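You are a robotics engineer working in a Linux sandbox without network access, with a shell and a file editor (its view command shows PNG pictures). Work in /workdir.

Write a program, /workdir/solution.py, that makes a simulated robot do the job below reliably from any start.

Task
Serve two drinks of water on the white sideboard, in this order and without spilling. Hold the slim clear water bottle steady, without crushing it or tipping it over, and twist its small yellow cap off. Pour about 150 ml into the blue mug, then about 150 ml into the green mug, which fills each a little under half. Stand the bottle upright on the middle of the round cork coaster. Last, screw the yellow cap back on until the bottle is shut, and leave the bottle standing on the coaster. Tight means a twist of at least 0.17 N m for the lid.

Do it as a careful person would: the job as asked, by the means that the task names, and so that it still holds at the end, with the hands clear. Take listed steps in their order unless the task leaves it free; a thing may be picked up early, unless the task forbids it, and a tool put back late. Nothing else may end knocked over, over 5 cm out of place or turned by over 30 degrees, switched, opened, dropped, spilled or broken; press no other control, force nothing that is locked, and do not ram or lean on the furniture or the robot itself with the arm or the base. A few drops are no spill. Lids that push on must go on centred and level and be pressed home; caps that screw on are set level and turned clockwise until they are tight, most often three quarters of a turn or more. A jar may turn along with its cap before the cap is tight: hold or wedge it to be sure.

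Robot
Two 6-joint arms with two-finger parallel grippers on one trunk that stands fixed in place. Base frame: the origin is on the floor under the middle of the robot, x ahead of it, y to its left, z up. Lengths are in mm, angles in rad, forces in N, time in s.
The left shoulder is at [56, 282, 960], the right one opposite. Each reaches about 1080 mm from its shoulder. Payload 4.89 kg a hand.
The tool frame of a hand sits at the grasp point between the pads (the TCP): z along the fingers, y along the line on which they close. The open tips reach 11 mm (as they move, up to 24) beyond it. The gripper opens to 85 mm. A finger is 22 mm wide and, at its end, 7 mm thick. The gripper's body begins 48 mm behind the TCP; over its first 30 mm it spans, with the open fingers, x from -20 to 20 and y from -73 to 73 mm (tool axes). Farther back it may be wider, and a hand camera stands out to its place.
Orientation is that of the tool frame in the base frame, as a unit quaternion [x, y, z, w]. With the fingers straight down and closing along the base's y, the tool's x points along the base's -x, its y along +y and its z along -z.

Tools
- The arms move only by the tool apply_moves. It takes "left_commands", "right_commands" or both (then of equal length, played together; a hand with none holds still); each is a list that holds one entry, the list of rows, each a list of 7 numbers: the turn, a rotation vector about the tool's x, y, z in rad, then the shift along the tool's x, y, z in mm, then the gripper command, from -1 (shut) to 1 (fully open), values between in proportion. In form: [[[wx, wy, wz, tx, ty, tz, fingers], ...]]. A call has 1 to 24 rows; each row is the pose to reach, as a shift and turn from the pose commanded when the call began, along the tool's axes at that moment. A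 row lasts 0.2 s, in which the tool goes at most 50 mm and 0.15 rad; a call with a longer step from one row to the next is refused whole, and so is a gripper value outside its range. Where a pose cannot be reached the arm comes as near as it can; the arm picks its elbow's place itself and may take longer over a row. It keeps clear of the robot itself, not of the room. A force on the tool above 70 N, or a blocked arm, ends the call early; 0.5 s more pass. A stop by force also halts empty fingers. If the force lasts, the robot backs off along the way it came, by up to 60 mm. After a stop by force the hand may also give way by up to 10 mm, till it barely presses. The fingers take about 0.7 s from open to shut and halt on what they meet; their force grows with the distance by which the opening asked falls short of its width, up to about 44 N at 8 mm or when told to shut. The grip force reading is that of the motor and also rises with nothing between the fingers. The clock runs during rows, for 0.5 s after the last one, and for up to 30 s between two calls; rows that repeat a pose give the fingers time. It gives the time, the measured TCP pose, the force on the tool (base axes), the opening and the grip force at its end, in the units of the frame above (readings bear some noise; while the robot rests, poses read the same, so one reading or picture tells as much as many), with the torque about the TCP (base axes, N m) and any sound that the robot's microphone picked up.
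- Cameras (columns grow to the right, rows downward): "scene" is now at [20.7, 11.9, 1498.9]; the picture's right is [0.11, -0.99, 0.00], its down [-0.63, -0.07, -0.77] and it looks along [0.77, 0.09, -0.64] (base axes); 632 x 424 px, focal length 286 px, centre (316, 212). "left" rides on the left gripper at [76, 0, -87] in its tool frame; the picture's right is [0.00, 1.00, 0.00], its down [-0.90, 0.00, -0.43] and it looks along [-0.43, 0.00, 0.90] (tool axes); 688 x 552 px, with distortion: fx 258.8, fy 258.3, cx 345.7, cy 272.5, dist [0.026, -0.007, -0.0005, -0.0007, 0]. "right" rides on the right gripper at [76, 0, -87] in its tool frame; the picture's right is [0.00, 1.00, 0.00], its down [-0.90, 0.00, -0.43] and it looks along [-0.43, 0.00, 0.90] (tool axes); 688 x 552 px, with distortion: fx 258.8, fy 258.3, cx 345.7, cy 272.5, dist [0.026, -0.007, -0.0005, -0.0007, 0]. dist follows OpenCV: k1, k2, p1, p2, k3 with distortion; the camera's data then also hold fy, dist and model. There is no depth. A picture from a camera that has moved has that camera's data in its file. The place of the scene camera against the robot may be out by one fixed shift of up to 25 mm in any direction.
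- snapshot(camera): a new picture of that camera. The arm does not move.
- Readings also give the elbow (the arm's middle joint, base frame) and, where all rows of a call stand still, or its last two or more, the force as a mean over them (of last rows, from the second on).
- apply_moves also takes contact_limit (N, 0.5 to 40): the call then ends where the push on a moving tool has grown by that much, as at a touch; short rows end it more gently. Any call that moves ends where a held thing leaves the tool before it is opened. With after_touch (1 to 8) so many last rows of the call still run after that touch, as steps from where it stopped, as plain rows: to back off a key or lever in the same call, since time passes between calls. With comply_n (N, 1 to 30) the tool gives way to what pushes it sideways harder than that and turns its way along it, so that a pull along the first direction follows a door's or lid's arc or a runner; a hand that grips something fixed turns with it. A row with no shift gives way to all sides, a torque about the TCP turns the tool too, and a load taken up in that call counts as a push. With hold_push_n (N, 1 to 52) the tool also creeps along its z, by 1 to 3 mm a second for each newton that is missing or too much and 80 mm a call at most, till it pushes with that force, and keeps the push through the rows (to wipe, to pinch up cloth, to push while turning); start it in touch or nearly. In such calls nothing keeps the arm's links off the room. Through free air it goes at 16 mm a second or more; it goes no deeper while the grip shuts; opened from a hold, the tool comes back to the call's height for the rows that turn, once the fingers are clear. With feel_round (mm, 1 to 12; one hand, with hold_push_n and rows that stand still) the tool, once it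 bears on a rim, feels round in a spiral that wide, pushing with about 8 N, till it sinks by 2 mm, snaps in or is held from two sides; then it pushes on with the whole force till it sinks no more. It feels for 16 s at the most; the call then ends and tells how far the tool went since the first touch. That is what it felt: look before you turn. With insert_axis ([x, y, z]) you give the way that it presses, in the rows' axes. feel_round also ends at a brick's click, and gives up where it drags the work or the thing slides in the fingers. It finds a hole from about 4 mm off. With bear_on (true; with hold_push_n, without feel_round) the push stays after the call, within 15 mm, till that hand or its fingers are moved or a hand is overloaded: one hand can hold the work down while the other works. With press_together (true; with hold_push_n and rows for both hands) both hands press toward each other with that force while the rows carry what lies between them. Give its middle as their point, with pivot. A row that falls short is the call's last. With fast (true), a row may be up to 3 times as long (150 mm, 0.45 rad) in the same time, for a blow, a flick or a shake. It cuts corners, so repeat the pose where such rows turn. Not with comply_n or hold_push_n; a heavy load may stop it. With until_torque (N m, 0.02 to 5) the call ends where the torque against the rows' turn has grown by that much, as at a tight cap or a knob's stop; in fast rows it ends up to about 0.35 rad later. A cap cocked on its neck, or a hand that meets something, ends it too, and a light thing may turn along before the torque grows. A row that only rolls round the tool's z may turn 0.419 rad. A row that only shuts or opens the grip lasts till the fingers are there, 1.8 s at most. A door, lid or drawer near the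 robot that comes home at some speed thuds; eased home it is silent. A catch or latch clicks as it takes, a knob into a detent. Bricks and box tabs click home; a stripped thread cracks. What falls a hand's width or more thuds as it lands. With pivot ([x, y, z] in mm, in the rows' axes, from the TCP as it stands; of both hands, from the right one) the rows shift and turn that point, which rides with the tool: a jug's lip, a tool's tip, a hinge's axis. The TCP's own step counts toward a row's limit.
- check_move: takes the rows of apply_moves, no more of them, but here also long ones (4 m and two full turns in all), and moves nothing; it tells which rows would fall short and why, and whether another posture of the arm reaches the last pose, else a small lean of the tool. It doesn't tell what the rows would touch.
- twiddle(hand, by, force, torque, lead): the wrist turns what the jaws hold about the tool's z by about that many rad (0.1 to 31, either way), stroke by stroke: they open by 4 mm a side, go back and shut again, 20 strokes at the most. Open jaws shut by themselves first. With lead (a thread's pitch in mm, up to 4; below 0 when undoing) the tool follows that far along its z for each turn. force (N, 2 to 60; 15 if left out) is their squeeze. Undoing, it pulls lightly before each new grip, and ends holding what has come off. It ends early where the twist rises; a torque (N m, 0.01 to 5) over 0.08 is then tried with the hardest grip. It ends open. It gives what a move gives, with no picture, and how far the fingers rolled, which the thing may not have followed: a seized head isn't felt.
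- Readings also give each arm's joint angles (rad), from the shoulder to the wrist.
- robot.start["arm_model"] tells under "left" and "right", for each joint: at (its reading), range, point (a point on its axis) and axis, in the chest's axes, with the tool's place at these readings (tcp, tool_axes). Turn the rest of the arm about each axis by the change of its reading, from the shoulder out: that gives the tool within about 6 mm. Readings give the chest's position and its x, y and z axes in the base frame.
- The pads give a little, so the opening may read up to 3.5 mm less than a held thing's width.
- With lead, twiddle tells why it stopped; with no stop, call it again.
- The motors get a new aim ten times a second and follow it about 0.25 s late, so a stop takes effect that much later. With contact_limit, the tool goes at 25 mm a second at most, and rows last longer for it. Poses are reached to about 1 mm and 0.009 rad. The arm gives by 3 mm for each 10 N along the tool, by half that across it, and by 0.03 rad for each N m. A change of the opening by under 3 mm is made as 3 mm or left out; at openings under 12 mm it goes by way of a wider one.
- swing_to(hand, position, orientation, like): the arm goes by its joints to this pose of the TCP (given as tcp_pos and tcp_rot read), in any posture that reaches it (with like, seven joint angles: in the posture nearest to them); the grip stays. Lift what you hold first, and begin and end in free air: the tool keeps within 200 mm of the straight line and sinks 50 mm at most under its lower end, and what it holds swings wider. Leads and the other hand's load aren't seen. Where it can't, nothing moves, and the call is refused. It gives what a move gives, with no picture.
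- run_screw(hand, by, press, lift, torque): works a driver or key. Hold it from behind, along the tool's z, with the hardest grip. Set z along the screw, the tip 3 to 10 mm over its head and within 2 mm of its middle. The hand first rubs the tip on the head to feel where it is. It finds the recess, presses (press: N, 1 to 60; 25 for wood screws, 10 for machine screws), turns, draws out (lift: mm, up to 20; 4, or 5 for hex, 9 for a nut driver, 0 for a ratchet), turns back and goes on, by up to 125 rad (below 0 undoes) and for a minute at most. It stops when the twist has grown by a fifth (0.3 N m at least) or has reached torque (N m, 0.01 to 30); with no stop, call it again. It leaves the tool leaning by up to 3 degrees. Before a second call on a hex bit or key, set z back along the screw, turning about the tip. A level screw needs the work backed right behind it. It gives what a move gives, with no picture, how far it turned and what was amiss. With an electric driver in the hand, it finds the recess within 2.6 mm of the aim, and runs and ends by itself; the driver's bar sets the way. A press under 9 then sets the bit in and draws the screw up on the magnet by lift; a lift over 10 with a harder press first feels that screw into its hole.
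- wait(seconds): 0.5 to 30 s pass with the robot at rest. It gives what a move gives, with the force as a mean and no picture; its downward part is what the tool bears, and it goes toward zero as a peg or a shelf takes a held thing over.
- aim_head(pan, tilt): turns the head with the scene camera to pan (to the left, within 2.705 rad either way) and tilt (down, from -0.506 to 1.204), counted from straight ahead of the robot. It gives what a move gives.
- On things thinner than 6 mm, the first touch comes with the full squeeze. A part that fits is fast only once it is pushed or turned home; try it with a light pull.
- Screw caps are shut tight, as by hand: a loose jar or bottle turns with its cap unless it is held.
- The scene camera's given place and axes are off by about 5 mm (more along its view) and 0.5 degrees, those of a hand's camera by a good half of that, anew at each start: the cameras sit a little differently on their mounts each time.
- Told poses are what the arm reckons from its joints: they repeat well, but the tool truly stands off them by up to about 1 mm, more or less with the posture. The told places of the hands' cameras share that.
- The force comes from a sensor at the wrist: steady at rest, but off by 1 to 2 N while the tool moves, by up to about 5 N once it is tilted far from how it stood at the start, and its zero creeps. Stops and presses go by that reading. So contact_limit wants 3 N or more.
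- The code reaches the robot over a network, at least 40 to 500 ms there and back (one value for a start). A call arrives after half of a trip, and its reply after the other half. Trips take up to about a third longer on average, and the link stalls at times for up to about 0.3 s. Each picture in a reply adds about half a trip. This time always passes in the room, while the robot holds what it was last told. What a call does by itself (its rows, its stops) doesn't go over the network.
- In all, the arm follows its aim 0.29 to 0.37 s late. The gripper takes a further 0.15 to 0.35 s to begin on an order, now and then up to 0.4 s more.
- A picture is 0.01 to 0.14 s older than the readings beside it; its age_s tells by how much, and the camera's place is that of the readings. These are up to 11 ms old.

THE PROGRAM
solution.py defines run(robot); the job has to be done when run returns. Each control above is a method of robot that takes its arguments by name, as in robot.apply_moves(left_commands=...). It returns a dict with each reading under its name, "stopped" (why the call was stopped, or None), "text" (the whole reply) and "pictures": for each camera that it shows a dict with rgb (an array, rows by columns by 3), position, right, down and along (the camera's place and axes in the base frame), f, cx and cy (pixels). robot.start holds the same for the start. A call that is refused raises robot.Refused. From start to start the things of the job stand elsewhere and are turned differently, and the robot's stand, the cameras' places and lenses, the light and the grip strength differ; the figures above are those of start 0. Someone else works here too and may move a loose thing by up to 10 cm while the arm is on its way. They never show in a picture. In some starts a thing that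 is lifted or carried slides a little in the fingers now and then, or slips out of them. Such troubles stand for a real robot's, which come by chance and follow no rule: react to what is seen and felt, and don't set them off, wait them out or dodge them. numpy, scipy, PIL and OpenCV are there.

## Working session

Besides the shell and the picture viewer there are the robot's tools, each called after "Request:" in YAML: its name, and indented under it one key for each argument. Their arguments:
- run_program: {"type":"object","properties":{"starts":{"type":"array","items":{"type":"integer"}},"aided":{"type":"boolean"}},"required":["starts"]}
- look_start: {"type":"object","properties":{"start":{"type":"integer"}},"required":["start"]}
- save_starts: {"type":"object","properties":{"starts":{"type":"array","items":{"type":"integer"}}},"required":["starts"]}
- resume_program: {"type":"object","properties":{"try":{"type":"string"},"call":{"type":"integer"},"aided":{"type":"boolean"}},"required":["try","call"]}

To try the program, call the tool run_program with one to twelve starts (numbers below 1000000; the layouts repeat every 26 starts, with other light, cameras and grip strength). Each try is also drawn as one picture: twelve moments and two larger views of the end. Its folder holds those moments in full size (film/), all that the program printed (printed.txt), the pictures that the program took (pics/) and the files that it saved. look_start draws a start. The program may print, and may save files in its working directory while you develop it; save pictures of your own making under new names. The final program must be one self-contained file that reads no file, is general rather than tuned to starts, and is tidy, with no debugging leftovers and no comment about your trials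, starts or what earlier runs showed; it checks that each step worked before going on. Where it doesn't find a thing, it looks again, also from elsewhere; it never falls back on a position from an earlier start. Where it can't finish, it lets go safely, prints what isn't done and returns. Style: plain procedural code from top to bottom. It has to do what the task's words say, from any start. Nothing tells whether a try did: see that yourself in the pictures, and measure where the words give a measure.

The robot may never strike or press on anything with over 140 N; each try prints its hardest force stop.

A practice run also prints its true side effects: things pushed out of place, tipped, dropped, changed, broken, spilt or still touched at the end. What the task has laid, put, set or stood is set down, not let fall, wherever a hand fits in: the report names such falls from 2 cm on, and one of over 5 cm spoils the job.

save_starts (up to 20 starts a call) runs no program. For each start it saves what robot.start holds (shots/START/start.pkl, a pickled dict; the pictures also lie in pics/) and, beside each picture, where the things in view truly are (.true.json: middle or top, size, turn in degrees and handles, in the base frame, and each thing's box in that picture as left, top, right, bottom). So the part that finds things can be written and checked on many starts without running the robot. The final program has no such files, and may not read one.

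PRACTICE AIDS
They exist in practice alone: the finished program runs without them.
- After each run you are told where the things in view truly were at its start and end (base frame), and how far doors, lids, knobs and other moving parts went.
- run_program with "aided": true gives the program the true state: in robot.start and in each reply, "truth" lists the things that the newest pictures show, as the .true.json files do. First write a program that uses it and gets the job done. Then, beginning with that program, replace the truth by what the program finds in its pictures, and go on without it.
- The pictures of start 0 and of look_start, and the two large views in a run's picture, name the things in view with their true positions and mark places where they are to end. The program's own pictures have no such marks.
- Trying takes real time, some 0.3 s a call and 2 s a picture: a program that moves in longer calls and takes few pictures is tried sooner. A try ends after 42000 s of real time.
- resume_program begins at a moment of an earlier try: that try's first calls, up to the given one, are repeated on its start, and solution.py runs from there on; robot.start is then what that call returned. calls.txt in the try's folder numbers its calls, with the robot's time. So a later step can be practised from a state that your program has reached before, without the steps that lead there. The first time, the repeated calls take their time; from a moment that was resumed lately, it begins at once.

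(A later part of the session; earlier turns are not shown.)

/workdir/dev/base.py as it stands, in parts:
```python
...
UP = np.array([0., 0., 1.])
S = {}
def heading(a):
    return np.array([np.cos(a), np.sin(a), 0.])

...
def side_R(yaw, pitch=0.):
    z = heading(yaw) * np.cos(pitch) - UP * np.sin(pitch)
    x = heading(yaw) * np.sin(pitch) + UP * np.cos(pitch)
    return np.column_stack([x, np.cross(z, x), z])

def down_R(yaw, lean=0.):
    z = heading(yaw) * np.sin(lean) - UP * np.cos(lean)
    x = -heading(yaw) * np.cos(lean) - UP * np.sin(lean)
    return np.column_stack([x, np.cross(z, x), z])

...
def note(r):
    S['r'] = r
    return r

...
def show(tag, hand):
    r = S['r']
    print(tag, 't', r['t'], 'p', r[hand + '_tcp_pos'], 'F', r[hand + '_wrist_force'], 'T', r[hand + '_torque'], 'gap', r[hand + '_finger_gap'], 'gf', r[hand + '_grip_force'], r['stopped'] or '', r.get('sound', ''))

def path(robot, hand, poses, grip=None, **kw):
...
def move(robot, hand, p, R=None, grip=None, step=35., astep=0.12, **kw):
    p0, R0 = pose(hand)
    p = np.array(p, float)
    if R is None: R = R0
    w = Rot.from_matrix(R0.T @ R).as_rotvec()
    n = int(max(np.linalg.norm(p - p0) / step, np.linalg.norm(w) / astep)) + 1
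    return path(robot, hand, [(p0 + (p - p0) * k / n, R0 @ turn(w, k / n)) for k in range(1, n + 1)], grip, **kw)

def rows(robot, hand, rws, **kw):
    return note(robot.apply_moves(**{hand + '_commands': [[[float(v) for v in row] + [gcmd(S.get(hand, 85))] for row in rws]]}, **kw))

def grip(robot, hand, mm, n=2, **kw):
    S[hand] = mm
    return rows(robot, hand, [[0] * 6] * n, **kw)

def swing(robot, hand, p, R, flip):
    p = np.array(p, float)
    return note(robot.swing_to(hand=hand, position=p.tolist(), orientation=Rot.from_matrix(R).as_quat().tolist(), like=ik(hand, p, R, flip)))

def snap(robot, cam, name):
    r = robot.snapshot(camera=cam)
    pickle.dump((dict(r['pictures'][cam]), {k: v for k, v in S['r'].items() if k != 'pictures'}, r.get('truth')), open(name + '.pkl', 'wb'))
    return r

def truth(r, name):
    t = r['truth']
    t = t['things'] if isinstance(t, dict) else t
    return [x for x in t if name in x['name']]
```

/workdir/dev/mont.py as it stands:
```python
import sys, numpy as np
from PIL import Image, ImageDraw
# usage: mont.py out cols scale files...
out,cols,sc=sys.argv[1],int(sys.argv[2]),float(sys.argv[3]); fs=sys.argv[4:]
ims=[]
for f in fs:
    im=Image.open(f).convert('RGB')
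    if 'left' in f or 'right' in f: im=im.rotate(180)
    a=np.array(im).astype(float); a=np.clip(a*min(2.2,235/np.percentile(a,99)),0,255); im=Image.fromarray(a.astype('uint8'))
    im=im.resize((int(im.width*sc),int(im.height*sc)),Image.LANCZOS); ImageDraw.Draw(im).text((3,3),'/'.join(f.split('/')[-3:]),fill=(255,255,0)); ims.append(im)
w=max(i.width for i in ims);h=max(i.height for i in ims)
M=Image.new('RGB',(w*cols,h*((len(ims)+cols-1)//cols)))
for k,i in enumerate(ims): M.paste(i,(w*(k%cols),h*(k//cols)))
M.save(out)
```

View /tmp/m.png

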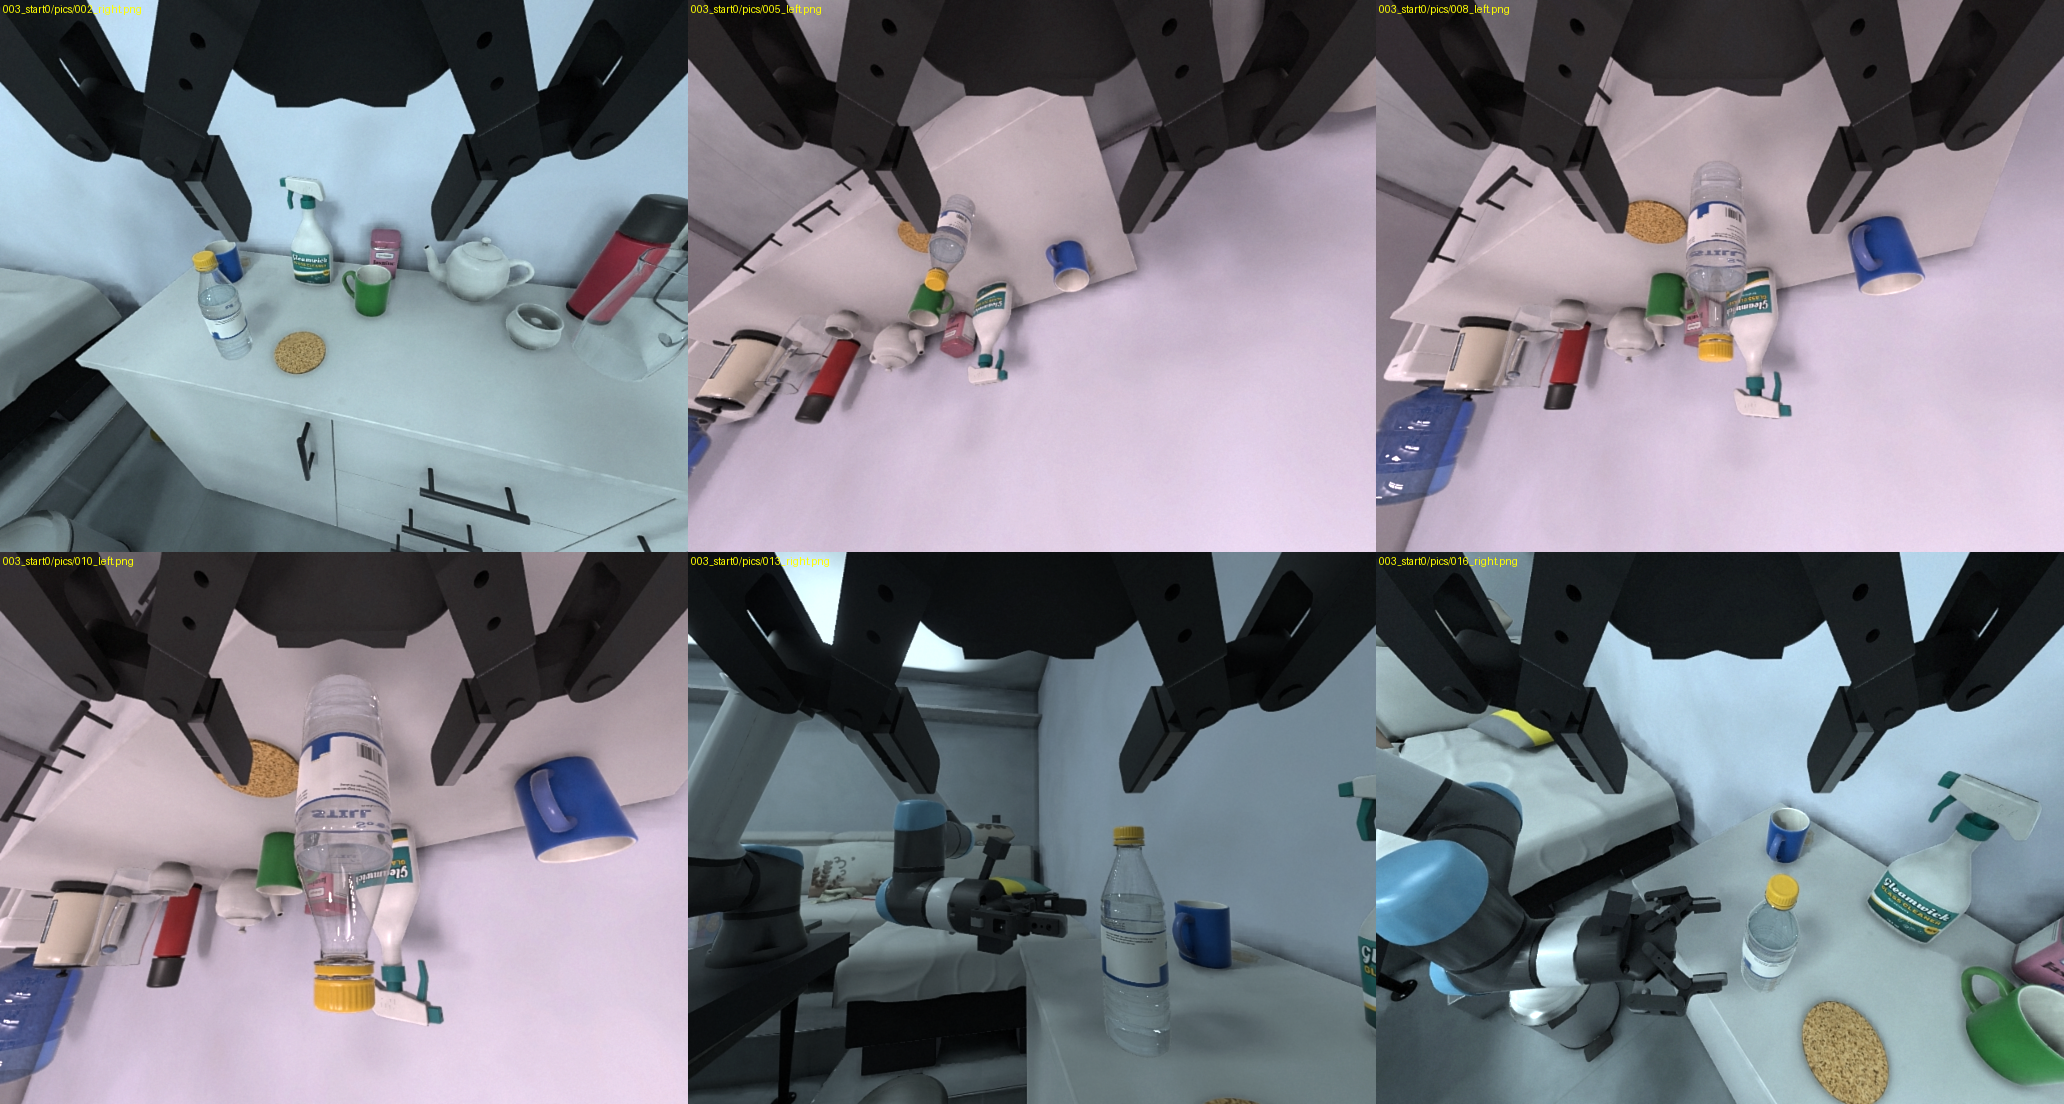

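```bash
cd /workdir; cat > dev/cam.py <<'E'
import numpy as np, cv2, pickle, json
from PIL import Image
def project(c, P):
    d = np.asarray(P,float) - c['position']
    z = d @ c['along']; x = d @ c['right'] / z; y = d @ c['down'] / z
    if 'dist' in c:
        k1,k2,p1,p2,k3 = c['dist']; r2=np.minimum(x*x+y*y,5)
        f = 1+k1*r2+k2*r2**2+k3*r2**3
        x,y = x*f+2*p1*x*y+p2*(r2+2*x*x), y*f+p1*(r2+2*y*y)+2*p2*x*y
    return np.stack([c['cx']+c['f']*x, c['cy']+c.get('fy',c['f'])*y],-1)
def load(path):
    c=json.load(open(path.replace('.png','.json')))
    for k in ('position','right','down','along'): c[k]=np.array(c[k])
    c['rgb']=np.array(Image.open(path).convert('RGB')); return c
def plane(c,o,u,v,ur,vr,sc,grid=10,gain=None):
    a,b=np.meshgrid(np.arange(ur[0],ur[1],1/sc),np.arange(vr[1],vr[0],-1/sc))
    P=np.array(o)+a[...,None]*u+b[...,None]*v
    q=project(c,P).astype('float32')
    im=cv2.remap(c['rgb'],q[...,0]-.5,q[...,1]-.5,cv2.INTER_CUBIC)
    im=np.clip(im*(gain or 235/np.percentile(im,99)),0,255).astype('uint8')
    if grid:
        ov=im.copy()
        for x in range(-2000,2000,grid):
            if ur[0]<=x<=ur[1]: cv2.line(ov,(int((x-ur[0])*sc),0),(int((x-ur[0])*sc),9999),(255,0,0),1); cv2.putText(im,str(x),(int((x-ur[0])*sc),10),0,.33,(255,255,0))
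            if vr[0]<=x<=vr[1]: cv2.line(ov,(0,int((vr[1]-x)*sc)),(9999,int((vr[1]-x)*sc)),(255,0,0),1); cv2.putText(im,str(x),(0,int((vr[1]-x)*sc)),0,.33,(255,255,0))
        im=cv2.addWeighted(im,.8,ov,.2,0)
    return im
E
python3 - <<'E'
import sys; sys.path.insert(0,'dev')
from cam import *
c=load('runs/003_start0/pics/013_right.png')
o=np.array([723,71,822.]); d=o-c['position']; d[2]=0; d/=np.linalg.norm(d); u=np.cross(d,[0,0,1])
a=plane(c,o,u,np.array([0,0,1.]),(-50,50),(-20,230),4)
z=np.array([np.cos(-.5),np.sin(-.5),0])
b=plane(c,[662.1,104,937.4],z,np.array([0,0,1.]),(-330,60),(-130,203.33),3,20)
Image.fromarray(np.hstack([a,b[:1000]])).save('/tmp/m.png')
E
```

```text
(no output)
```

View /tmp/m.png

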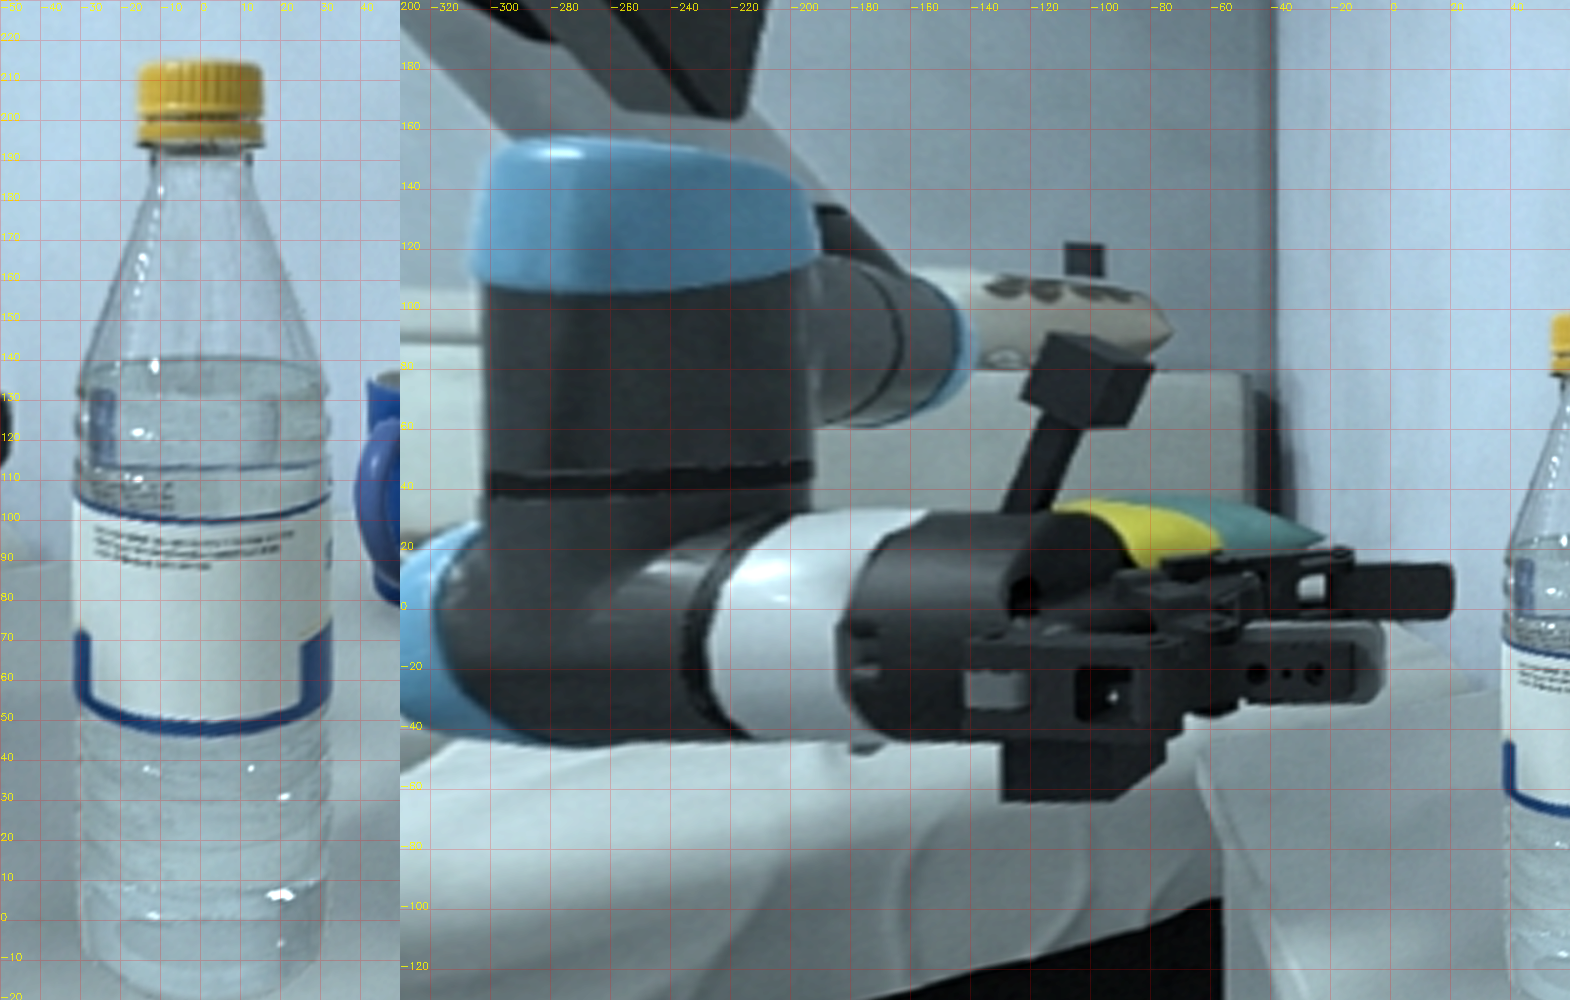

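```bash
cd /workdir; cat > dev/e2.py <<'E'
def weigh(robot,hand,tag,s=2):
    r=note(robot.wait(seconds=s)); print(tag,r['t'],r[hand+'_mean force'],r[hand+'_torque'],r[hand+'_tcp_pos'])
def tr(tag):
    print(tag,[ {k:v for k,v in x.items() if k!='size'} for x in S['r']['truth'] if x['name'] in('lid','still water bottle')])
def run(robot):
    note(robot.start)
    b = truth(robot.start,'bottle')[0]
    c = np.array(b['centre']); zt = b['foot_top_z'][0]
    r = swing(robot,'left',[560,300,1200],side_R(-0.4,0.0),True)
    yaw=-0.5
    g = np.array([c[0],c[1],zt+112])
    move(robot,'left',g-120*heading(yaw),side_R(yaw))
    move(robot,'left',g,side_R(yaw),step=20)
    move(robot,'left',g,side_R(yaw),step=20)
    for s in (0.5,0.5,1,1,2,2,4,4): weigh(robot,'left','zero %s'%s,s)
    for w in (72,66,63,60):
        grip(robot,'left',w,3); show('grip %d'%w,'left')
    tr('gripped')
    snap(robot,'left','b1')
    rows(robot,'left',[[0,0,0,k*5,0,0] for k in range(1,5)]); show('lift','left')
    for s in (0.5,0.5,1,1,2,2,4,4): weigh(robot,'left','full %s'%s,s)
    tr('lifted')
    rows(robot,'left',[[0,0,0,-k*2,0,0] for k in range(1,14)],contact_limit=3); show('down','left'); print(S['r']['text'])
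    tr('down')
    top=np.array([c[0],c[1],zt+216])
    move(robot,'right',top+UP*80,down_R(0.6),grip=50)
    snap(robot,'right','b2')
    move(robot,'right',top+UP*11,down_R(0.6),step=15)
    move(robot,'right',top+UP*11,down_R(0.6),step=15); show('at cap','right')
    snap(robot,'left','b3')
    for w in (36,32,29,26):
        grip(robot,'right',w,3); show('cap %d'%w,'right')
    snap(robot,'left','b4');snap(robot,'right','b5')
    tr('cap gripped')
    for k in range(12):
        rows(robot,'right',[[0,0,-0.05 if k<4 else -0.2,0,0,0]]); show('turn','right'); show('    ','left'); tr('')
    r=note(robot.twiddle(hand='right',by=-12,force=25,lead=-3)); print(r['text']); tr('twiddled')
    snap(robot,'left','b6');snap(robot,'right','b7')
    rows(robot,'right',[[0,0,0,0,0,-k*3] for k in range(1,8)],contact_limit=6); show('up','right'); tr('up')
    snap(robot,'left','b8');snap(robot,'right','b9')
E
cat dev/base.py dev/e2.py > solution.py
```

```text
(no output)
```

Request:
run_program:
  starts: [0]
  aided: true

```text
start 0: the program ran to its end; ended at 115 s after 56 calls; force stops 0; side effects: water is still touched; water/cap is still touched; picture: runs/004_start0/film.png
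truly, at the start (base frame, mm): still water bottle middle [723.0, 71.0, 928.0], turned 88.0 degrees; mug middle [912.0, 233.0, 869.0], turned -156.0 degrees; mug middle [925.0, -143.0, 869.0], turned 79.0 degrees; coaster middle [751.0, -55.0, 825.0], turned -15.0 degrees; lid middle [723.0, 71.0, 1032.0], turned 88.0 degrees
truly, at the end (base frame, mm): still water bottle middle [724.0, 72.0, 928.0], turned 117.0 degrees; mug middle [912.0, 233.0, 869.0], turned -156.0 degrees; mug middle [925.0, -143.0, 869.0], turned 79.0 degrees; coaster middle [751.0, -55.0, 825.0], turned -15.0 degrees; lid middle [724.0, 72.0, 1061.0], turned 49.0 degrees; spray bottle trigger middle [979.0, 48.0, 1047.0], turned to -0.0 degrees (shut 0.0, open 20.0); spray bottle middle [982.0, 11.0, 957.0], turned -85.0 degrees; lid middle [1077.0, -161.0, 929.0], turned -80.0 degrees; tea tin middle [1077.0, -161.0, 878.0], turned -80.0 degrees
truly, parts that move: spray bottle trigger turns from 0 (shut) to 20 (open) degrees: -0 at the start, -0 to -0 on the way, -0 at the end
2, -0.15, 0.11] gap 61.2 gf 3.7  
 [{'name': 'still water bottle', 'centre': [724.0, 71.0, 929.0], 'yaw': 117.0, 'tilt': 0, 'foot_top_z': [822.0, 1035.0]}, {'name': 'lid', 'centre': [724.0, 72.0, 1033.0], 'yaw': 178.0, 'tilt': 0, 'foot_top_z': [1026.0, 1039.0]}, {'name': 'lid', 'centre': [1077.0, -161.0, 929.0], 'yaw': -80.0, 'tilt': 0, 'foot_top_z': [920.0, 938.0]}]
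turn t 92.3 p [724.0, 71.4, 1049.9] F [1.8, 0.4, 2.8] T [-0.03, -0.05, -0.02] gap 31.2 gf 20.8  
     t 92.3 p [723.2, 72.2, 936.9] F [0.3, -0.8, -0.8] T [-0.04, -0.18, 0.11] gap 61.2 gf 3.9  
 [{'name': 'still water bottle', 'centre': [724.0, 72.0, 929.0], 'yaw': 117.0, 'tilt': 0, 'foot_top_z': [822.0, 1035.0]}, {'name': 'lid', 'centre': [724.0, 72.0, 1033.0], 'yaw': -171.0, 'tilt': 0, 'foot_top_z': [1026.0, 1039.0]}, {'name': 'lid', 'centre': [1077.0, -161.0, 929.0], 'yaw': -80.0, 'tilt': 0, 'foot_top_z': [920.0, 938.0]}]
t: 111.1
left_tcp_pos: [723.6, 72.2, 936.8]
left_tcp_rot: [0.685, -0.174, 0.686, 0.173]
left_wrist_force: [1.3, -0.7, -1.0]
left_torque: [-0.06, -0.15, 0.11]
left_finger_gap: 61.2
left_grip_force: 4.0
left_joint angles: [0.209, 0.548, 0.0, 1.841, 0.82, -1.285, -0.002]
left_elbow: [274.9, 367.1, 1322.9]
right_tcp_pos: [725.1, 71.6, 1056.6]
right_tcp_rot: [1.0, -0.028, -0.001, -0.003]
right_wrist_force: [0.5, 1.0, -0.9]
right_torque: [-0.13, 0.07, 0.0]
right_finger_gap: 31.2
right_grip_force: 43.8
right_joint angles: [0.471, 0.888, 0.0, 0.501, 1.391, 1.562, -2.615]
right_elbow: [351.0, -263.8, 1228.0]
chest position: [0.1, -0.2, 960.2]
chest axes: [[1.0, 0.0, 0.0], [0.0, 1.0, 0.0], [0.0, 0.0, 1.0]]
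head pan, tilt: [0.112, 0.689]
fingers rolled: -3.84
strokes: 2
stopped: it has come off its thread and is still held
twiddled [{'name': 'still water bottle', 'centre': [724.0, 72.0, 928.0], 'yaw': 117.0, 'tilt': 0, 'foot_top_z': [822.0, 1035.0]}, {'name': 'lid', 'centre': [725.0, 72.0, 1040.0], 'yaw': 49.0, 'tilt': 1, 'foot_top_z': [1033.0, 1047.0]}, {'name': 'lid', 'centre': [1077.0, -161.0, 929.0], 'yaw': -80.0, 'tilt': 0, 'foot_top_z': [920.0, 938.0]}]
up t 114.1 p [724.6, 71.5, 1078.0] F [0.6, 0.9, -0.1] T [-0.13, 0.09, -0.01] gap 31.2 gf 22.6  
up [{'name': 'still water bottle', 'centre': [724.0, 72.0, 928.0], 'yaw': 117.0, 'tilt': 0, 'foot_top_z': [822.0, 1035.0]}, {'name': 'lid', 'centre': [724.0, 72.0, 1061.0], 'yaw': 49.0, 'tilt': 1, 'foot_top_z': [1054.0, 1068.0]}, {'name': 'lid', 'centre': [1077.0, -161.0, 929.0], 'yaw': -80.0, 'tilt': 0, 'foot_top_z': [920.0, 938.0]}]
```

```bash
cd /workdir; D=$(ls -d runs/* | tail -1); cat $D/printed.txt | cut -c1-420; python3 dev/mont.py /tmp/m.png 3 1 $(ls $D/pics/*.png | grep -v 000_)
```

```text
zero 0.5 11.2 [1.06, -1.18, -0.36] [-0.05, -0.05, 0.1] [722.8, 71.0, 934.5]
zero 0.5 12.4 [1.06, -1.12, -0.35] [-0.05, -0.04, 0.11] [722.8, 71.0, 934.5]
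zero 1 14.2 [1.06, -1.15, -0.33] [-0.06, -0.07, 0.07] [722.8, 71.0, 934.5]
zero 1 15.9 [1.05, -1.16, -0.33] [-0.07, -0.06, 0.09] [722.8, 71.0, 934.5]
zero 2 18.6 [1.06, -1.14, -0.35] [-0.06, -0.07, 0.08] [722.8, 71.0, 934.5]
zero 2 21.4 [1.09, -1.16, -0.37] [-0.06, -0.06, 0.08] [722.8, 71.0, 934.5]
zero 4 26.1 [1.09, -1.16, -0.37] [-0.05, -0.05, 0.07] [722.8, 71.0, 934.5]
zero 4 30.9 [1.09, -1.14, -0.39] [-0.05, -0.05, 0.03] [722.8, 71.0, 934.5]
grip 72 t 32.8 p [722.8, 71.0, 934.5] F [0.9, -1.2, -0.6] T [-0.08, -0.09, 0.09] gap 72.6 gf 0.0  
grip 66 t 34.7 p [722.8, 71.0, 934.5] F [1.4, -1.0, -0.3] T [-0.06, -0.05, 0.04] gap 66.5 gf 0.0  
grip 63 t 36.2 p [722.9, 71.1, 934.5] F [1.6, -0.2, -0.3] T [-0.05, -0.07, 0.06] gap 63.1 gf 0.7  
grip 60 t 37.7 p [722.9, 71.3, 934.6] F [0.9, -0.2, 0.2] T [-0.05, -0.04, 0.06] gap 61.2 gf 3.6  
gripped [{'name': 'still water bottle', 'centre': [723.0, 71.0, 928.0], 'yaw': 88.0, 'tilt': 0, 'foot_top_z': [822.0, 1035.0]}, {'name': 'lid', 'centre': [723.0, 71.0, 1032.0], 'yaw': 88.0, 'tilt': 0, 'foot_top_z': [1025.0, 1038.0]}, {'name': 'lid', 'centre': [1077.0, -161.0, 929.0], 'yaw': -80.0, 'tilt': 0, 'foot_top_z': [920.0, 938.0]}]
lift t 39.8 p [722.6, 71.3, 954.2] F [1.3, -1.0, -4.9] T [-0.06, -0.1, 0.04] gap 61.2 gf 3.9  
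full 0.5 41.0 [1.35, -1.16, -4.89] [-0.07, -0.12, 0.06] [722.5, 71.3, 954.1]
full 0.5 42.3 [1.39, -1.15, -4.93] [-0.06, -0.1, 0.0] [722.5, 71.3, 954.2]
full 1 44.0 [1.37, -1.16, -4.92] [-0.07, -0.11, 0.04] [722.5, 71.3, 954.2]
full 1 45.7 [1.36, -1.14, -4.91] [-0.06, -0.12, 0.05] [722.5, 71.3, 954.1]
full 2 48.4 [1.34, -1.14, -4.93] [-0.06, -0.11, 0.06] [722.5, 71.3, 954.1]
full 2 51.3 [1.32, -1.16, -4.94] [-0.06, -0.11, 0.04] [722.5, 71.3, 954.1]
full 4 56.0 [1.31, -1.16, -4.92] [-0.05, -0.09, 0.04] [722.5, 71.3, 954.1]
full 4 60.8 [1.29, -1.15, -4.91] [-0.07, -0.13, 0.04] [722.6, 71.3, 954.2]
lifted [{'name': 'still water bottle', 'centre': [723.0, 71.0, 948.0], 'yaw': 88.0, 'tilt': 0, 'foot_top_z': [841.0, 1054.0]}, {'name': 'lid', 'centre': [723.0, 71.0, 1051.0], 'yaw': 88.0, 'tilt': 0, 'foot_top_z': [1045.0, 1058.0]}, {'name': 'lid', 'centre': [1077.0, -161.0, 929.0], 'yaw': -80.0, 'tilt': 0, 'foot_top_z': [920.0, 938.0]}]
down t 64.0 p [723.1, 71.4, 934.7] F [0.9, -1.5, -3.4] T [-0.03, -0.05, 0.14] gap 61.2 gf 3.4 stopped in row 12 (left hand): the force on the tool changed by as much as was asked; the commanded pose now lies on the row's line, as far along as the tool got 
t: 64.0
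left_tcp_pos: [723.1, 71.4, 934.7]
left_tcp_rot: [0.685, -0.175, 0.685, 0.175]
left_wrist_force: [0.9, -1.5, -3.4]
left_torque: [-0.03, -0.05, 0.14]
left_finger_gap: 61.2
left_grip_force: 3.4
left_joint angles: [0.209, 0.552, 0.0, 1.843, 0.822, -1.281, -0.002]
left_elbow: [275.9, 367.0, 1322.0]
right_tcp_pos: [530.1, -183.1, 1187.9]
right_tcp_rot: [0.0, 1.0, 0.0, 0.0]
right_wrist_force: [0.4, 0.9, 0.5]
right_torque: [-0.12, 0.06, 0.02]
right_finger_gap: 85.1
right_grip_force: 0.0
right_joint angles: [0.209, 0.045, 0.0, 1.408, 1.456, 1.571, 0.209]
right_elbow: [78.0, -409.0, 1385.0]
left joints allow a turn about the tool's z of: [2.967, -2.967]
chest position: [0.2, -0.2, 960.2]
chest axes: [[1.0, 0.0, -0.0001], [0.0, 1.0, 0.0], [0.0001, 0.0, 1.0]]
head pan, tilt: [0.112, 0.689]
stopped in row 12 (left hand): the force on the tool changed by as much as was asked; the commanded pose now lies on the row's line, as far along as the tool got
down [{'name': 'still water bottle', 'centre': [723.0, 71.0, 928.0], 'yaw': 88.0, 'tilt': 0, 'foot_top_z': [822.0, 1035.0]}, {'name': 'lid', 'centre': [723.0, 71.0, 1032.0], 'yaw': 88.0, 'tilt': 0, 'foot_top_z': [1025.0, 1038.0]}, {'name': 'lid', 'centre': [1077.0, -161.0, 929.0], 'yaw': -80.0, 'tilt': 0, 'foot_top_z': [920.0, 938.0]}]
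at cap t 70.3 p [723.4, 71.3, 1049.4] F [0.7, 0.0, 0.0] T [0.0, 0.08, 0.02] gap 50.5 gf 0.1  
cap 36 t 72.5 p [723.5, 71.1, 1049.0] F [0.3, 0.3, -0.1] T [-0.04, 0.04, 0.03] gap 36.5 gf 0.1  
cap 32 t 74.5 p [723.6, 71.2, 1048.9] F [0.1, 0.2, -0.4] T [-0.03, 0.01, 0.03] gap 32.3 gf 0.0  
cap 29 t 76.0 p [723.7, 71.2, 1049.1] F [0.2, 0.1, 0.0] T [-0.02, 0.05, 0.05] gap 31.2 gf 20.7  
cap 26 t 77.5 p [723.8, 71.2, 1049.1] F [0.1, 0.4, 0.1] T [-0.06, 0.02, 0.04] gap 31.2 gf 21.1  
cap gripped [{'name': 'still water bottle', 'centre': [724.0, 71.0, 929.0], 'yaw': 88.0, 'tilt': 0, 'foot_top_z': [822.0, 1035.0]}, {'name': 'lid', 'centre': [724.0, 71.0, 1032.0], 'yaw': 88.0, 'tilt': 0, 'foot_top_z': [1026.0, 1039.0]}, {'name': 'lid', 'centre': [1077.0, -161.0, 929.0], 'yaw': -80.0, 'tilt': 0, 'foot_top_z': [920.0, 938.0]}]
turn t 79.4 p [723.8, 71.3, 1048.9] F [0.4, 0.5, 0.0] T [0.0, 0.1, -0.11] gap 31.2 gf 20.8  
     t 79.4 p [723.6, 71.4, 935.3] F [1.6, -0.9, -3.1] T [-0.06, -0.06, 0.17] gap 61.2 gf 4.2  
 [{'name': 'still water bottle', 'centre': [724.0, 71.0, 928.0], 'yaw': 90.0, 'tilt': 0, 'foot_top_z': [822.0, 1035.0]}, {'name': 'lid', 'centre': [724.0, 71.0, 1032.0], 'yaw': 90.0, 'tilt': 0, 'foot_top_z': [1025.0, 1038.0]}, {'name': 'lid', 'centre': [1077.0, -161.0, 929.0], 'yaw': -80.0, 'tilt': 0, 'foot_top_z': [920.0, 938.0]}]
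turn t 80.5 p [723.9, 71.3, 1049.0] F [-0.2, 0.3, -0.7] T [-0.03, -0.02, -0.15] gap 31.2 gf 20.9  
     t 80.5 p [723.4, 71.6, 935.6] F [1.5, -0.1, -0.9] T [-0.08, -0.06, 0.23] gap 61.2 gf 3.9  
 [{'name': 'still water bottle', 'centre': [724.0, 71.0, 928.0], 'yaw': 93.0, 'tilt': 0, 'foot_top_z': [822.0, 1035.0]}, {'name': 'lid', 'centre': [724.0, 71.0, 1032.0], 'yaw': 93.0, 'tilt': 0, 'foot_top_z': [1025.0, 1039.0]}, {'name': 'lid', 'centre': [1077.0, -161.0, 929.0], 'yaw': -80.0, 'tilt': 0, 'foot_top_z': [920.0, 938.0]}]
turn t 81.6 p [723.6, 71.2, 1049.0] F [0.7, 0.2, -0.1] T [-0.02, 0.07, -0.16] gap 31.2 gf 21.1  
     t 81.6 p [723.3, 71.6, 935.6] F [0.8, 0.2, -0.3] T [-0.04, -0.09, 0.22] gap 61.2 gf 4.1  
 [{'name': 'still water bottle', 'centre': [724.0, 71.0, 928.0], 'yaw': 96.0, 'tilt': 0, 'foot_top_z': [822.0, 1035.0]}, {'name': 'lid', 'centre': [723.0, 71.0, 1032.0], 'yaw': 96.0, 'tilt': 0, 'foot_top_z': [1025.0, 1039.0]}, {'name': 'lid', 'centre': [1077.0, -161.0, 929.0], 'yaw': -80.0, 'tilt': 0, 'foot_top_z': [920.0, 938.0]}]
turn t 83.4 p [723.7, 71.2, 1049.1] F [0.3, 0.2, 0.3] T [-0.07, 0.03, 0.02] gap 31.2 gf 21.2 stopped in row 1 (left hand): the held thing left the tool; the commanded pose is now the measured one 
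     t 83.4 p [723.3, 71.5, 935.7] F [1.3, -0.5, -2.7] T [-0.04, -0.07, 0.07] gap 61.2 gf 3.8 stopped in row 1 (left hand): the held thing left the tool; the commanded pose is now the measured one 
 [{'name': 'still water bottle', 'centre': [724.0, 71.0, 929.0], 'yaw': 99.0, 'tilt': 0, 'foot_top_z': [822.0, 1035.0]}, {'name': 'lid', 'centre': [723.0, 71.0, 1032.0], 'yaw': 99.0, 'tilt': 0, 'foot_top_z': [1025.0, 1039.0]}, {'name': 'lid', 'centre': [1077.0, -161.0, 929.0], 'yaw': -80.0, 'tilt': 0, 'foot_top_z': [920.0, 938.0]}]
turn t 84.6 p [723.9, 71.3, 1049.1] F [1.5, -0.1, 0.2] T [-0.07, 0.08, -0.09] gap 31.2 gf 20.5 stopped in row 1 (left hand): the held thing left the tool; the commanded pose is now the measured one 
     t 84.6 p [723.4, 72.1, 937.1] F [0.9, -0.2, 2.1] T [-0.01, -0.1, 0.17] gap 60.8 gf 2.2 stopped in row 1 (left hand): the held thing left the tool; the commanded pose is now the measured one 
 [{'name': 'still water bottle', 'centre': [725.0, 71.0, 929.0], 'yaw': 109.0, 'tilt': 0, 'foot_top_z': [822.0, 1035.0]}, {'name': 'lid', 'centre': [724.0, 71.0, 1032.0], 'yaw': 110.0, 'tilt': 1, 'foot_top_z': [1025.0, 1039.0]}, {'name': 'lid', 'centre': [1077.0, -161.0, 929.0], 'yaw': -80.0, 'tilt': 0, 'foot_top_z': [920.0, 938.0]}]
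turn t 85.7 p [723.8, 71.4, 1049.2] F [1.7, 0.2, -0.1] T [-0.04, 0.16, -0.19] gap 31.2 gf 20.8  
     t 85.7 p [723.4, 72.3, 936.9] F [1.0, -0.4, -0.4] T [0.06, -0.06, 0.27] gap 61.2 gf 3.9  
 [{'name': 'still water bottle', 'centre': [724.0, 72.0, 929.0], 'yaw': 115.0, 'tilt': 0, 'foot_top_z': [822.0, 1035.0]}, {'name': 'lid', 'centre': [724.0, 72.0, 1032.0], 'yaw': 121.0, 'tilt': 0, 'foot_top_z': [1025.0, 1039.0]}, {'name': 'lid', 'centre': [1077.0, -161.0, 929.0], 'yaw': -80.0, 'tilt': 0, 'foot_top_z': [920.0, 938.0]}]
turn t 86.8 p [724.1, 71.5, 1049.5] F [0.8, 1.0, 0.1] T [-0.19, 0.02, -0.17] gap 31.2 gf 21.7  
     t 86.8 p [723.5, 72.3, 936.9] F [1.3, -0.7, -0.7] T [0.04, -0.09, 0.28] gap 61.2 gf 3.9  
 [{'name': 'still water bottle', 'centre': [724.0, 72.0, 929.0], 'yaw': 118.0, 'tilt': 0, 'foot_top_z': [822.0, 1035.0]}, {'name': 'lid', 'centre': [724.0, 72.0, 1032.0], 'yaw': 132.0, 'tilt': 0, 'foot_top_z': [1026.0, 1039.0]}, {'name': 'lid', 'centre': [1077.0, -161.0, 929.0], 'yaw': -80.0, 'tilt': 0, 'foot_top_z': [920.0, 938.0]}]
turn t 87.9 p [724.2, 71.6, 1049.5] F [0.5, 0.0, 1.3] T [-0.09, -0.05, -0.04] gap 31.2 gf 21.0  
     t 87.9 p [723.5, 72.3, 936.9] F [1.2, -0.7, -0.5] T [0.01, -0.05, 0.19] gap 61.2 gf 3.9  
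 [{'name': 'still water bottle', 'centre': [724.0, 72.0, 929.0], 'yaw': 117.0, 'tilt': 0, 'foot_top_z': [822.0, 1035.0]}, {'name': 'lid', 'centre': [724.0, 72.0, 1032.0], 'yaw': 144.0, 'tilt': 0, 'foot_top_z': [1026.0, 1039.0]}, {'name': 'lid', 'centre': [1077.0, -161.0, 929.0], 'yaw': -80.0, 'tilt': 0, 'foot_top_z': [920.0, 938.0]}]
turn t 89.0 p [724.5, 71.4, 1049.6] F [1.2, 0.6, -0.7] T [-0.11, 0.05, -0.02] gap 31.2 gf 20.6  
     t 89.0 p [723.6, 72.2, 936.9] F [1.8, -0.7, -0.5] T [0.01, -0.07, 0.09] gap 61.2 gf 3.6  
 [{'name': 'still water bottle', 'centre': [725.0, 72.0, 928.0], 'yaw': 117.0, 'tilt': 0, 'foot_top_z': [822.0, 1035.0]}, {'name': 'lid', 'centre': [724.0, 71.0, 1032.0], 'yaw': 155.0, 'tilt': 0, 'foot_top_z': [1026.0, 1039.0]}, {'name': 'lid', 'centre': [1077.0, -161.0, 929.0], 'yaw': -80.0, 'tilt': 0, 'foot_top_z': [920.0, 938.0]}]
turn t 90.1 p [724.3, 71.4, 1049.7] F [0.9, 0.7, 0.9] T [-0.08, 0.03, -0.01] gap 31.2 gf 20.9  
     t 90.1 p [723.5, 72.2, 936.9] F [1.2, -0.8, -0.5] T [0.0, -0.07, 0.09] gap 61.2 gf 3.2  
 [{'name': 'still water bottle', 'centre': [724.0, 72.0, 928.0], 'yaw': 117.0, 'tilt': 0, 'foot_top_z': [822.0, 1035.0]}, {'name': 'lid', 'centre': [724.0, 72.0, 1033.0], 'yaw': 166.0, 'tilt': 0, 'foot_top_z': [1026.0, 1039.0]}, {'name': 'lid', 'centre': [1077.0, -161.0, 929.0], 'yaw': -80.0, 'tilt': 0, 'foot_top_z': [920.0, 938.0]}]
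turn t 91.2 p [724.1, 71.3, 1049.8] F [2.1, 0.3, 0.6] T [0.0, 0.04, 0.02] gap 31.2 gf 20.8  
     t 91.2 p [723.3, 72.2, 936.9] F [-0.1, -1.0, -0.5] T [0.02, -0.15, 0.11] gap 61.2 gf 3.7  
 [{'name': 'still water bottle', 'centre': [724.0, 71.0, 929.0], 'yaw': 117.0, 'tilt': 0, 'foot_top_z': [822.0, 1035.0]}, {'name': 'lid', 'centre': [724.0, 72.0, 1033.0], 'yaw': 178.0, 'tilt': 0, 'foot_top_z': [1026.0, 1039.0]}, {'name': 'lid', 'centre': [1077.0, -161.0, 929.0], 'yaw': -80.0, 'tilt': 0, 'foot_top_z': [920.0, 938.0]}]
turn t 92.3 p [724.0, 71.4, 1049.9] F [1.8, 0.4, 2.8] T [-0.03, -0.05, -0.02] gap 31.2 gf 20.8  
     t 92.3 p [723.2, 72.2, 936.9] F [0.3, -0.8, -0.8] T [-0.04, -0.18, 0.11] gap 61.2 gf 3.9  
 [{'name': 'still water bottle', 'centre': [724.0, 72.0, 929.0], 'yaw': 117.0, 'tilt': 0, 'foot_top_z': [822.0, 1035.0]}, {'name': 'lid', 'centre': [724.0, 72.0, 1033.0], 'yaw': -171.0, 'tilt': 0, 'foot_top_z': [1026.0, 1039.0]}, {'name': 'lid', 'centre': [1077.0, -161.0, 929.0], 'yaw': -80.0, 'tilt': 0, 'foot_top_z': [920.0, 938.0]}]
t: 111.1
left_tcp_pos: [723.6, 72.2, 936.8]
left_tcp_rot: [0.685, -0.174, 0.686, 0.173]
left_wrist_force: [1.3, -0.7, -1.0]
left_torque: [-0.06, -0.15, 0.11]
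left_finger_gap: 61.2
left_grip_force: 4.0
left_joint angles: [0.209, 0.548, 0.0, 1.841, 0.82, -1.285, -0.002]
left_elbow: [274.9, 367.1, 1322.9]
right_tcp_pos: [725.1, 71.6, 1056.6]
right_tcp_rot: [1.0, -0.028, -0.001, -0.003]
right_wrist_force: [0.5, 1.0, -0.9]
right_torque: [-0.13, 0.07, 0.0]
right_finger_gap: 31.2
right_grip_force: 43.8
right_joint angles: [0.471, 0.888, 0.0, 0.501, 1.391, 1.562, -2.615]
right_elbow: [351.0, -263.8, 1228.0]
chest position: [0.1, -0.2, 960.2]
chest axes: [[1.0, 0.0, 0.0], [0.0, 1.0, 0.0], [0.0, 0.0, 1.0]]
head pan, tilt: [0.112, 0.689]
fingers rolled: -3.84
strokes: 2
stopped: it has come off its thread and is still held
twiddled [{'name': 'still water bottle', 'centre': [724.0, 72.0, 928.0], 'yaw': 117.0, 'tilt': 0, 'foot_top_z': [822.0, 1035.0]}, {'name': 'lid', 'centre': [725.0, 72.0, 1040.0], 'yaw': 49.0, 'tilt': 1, 'foot_top_z': [1033.0, 1047.0]}, {'name': 'lid', 'centre': [1077.0, -161.0, 929.0], 'yaw': -80.0, 'tilt': 0, 'foot_top_z': [920.0, 938.0]}]
up t 114.1 p [724.6, 71.5, 1078.0] F [0.6, 0.9, -0.1] T [-0.13, 0.09, -0.01] gap 31.2 gf 22.6  
up [{'name': 'still water bottle', 'centre': [724.0, 72.0, 928.0], 'yaw': 117.0, 'tilt': 0, 'foot_top_z': [822.0, 1035.0]}, {'name': 'lid', 'centre': [724.0, 72.0, 1061.0], 'yaw': 49.0, 'tilt': 1, 'foot_top_z': [1054.0, 1068.0]}, {'name': 'lid', 'centre': [1077.0, -161.0, 929.0], 'yaw': -80.0, 'tilt': 0, 'foot_top_z': [920.0, 938.0]}]
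```

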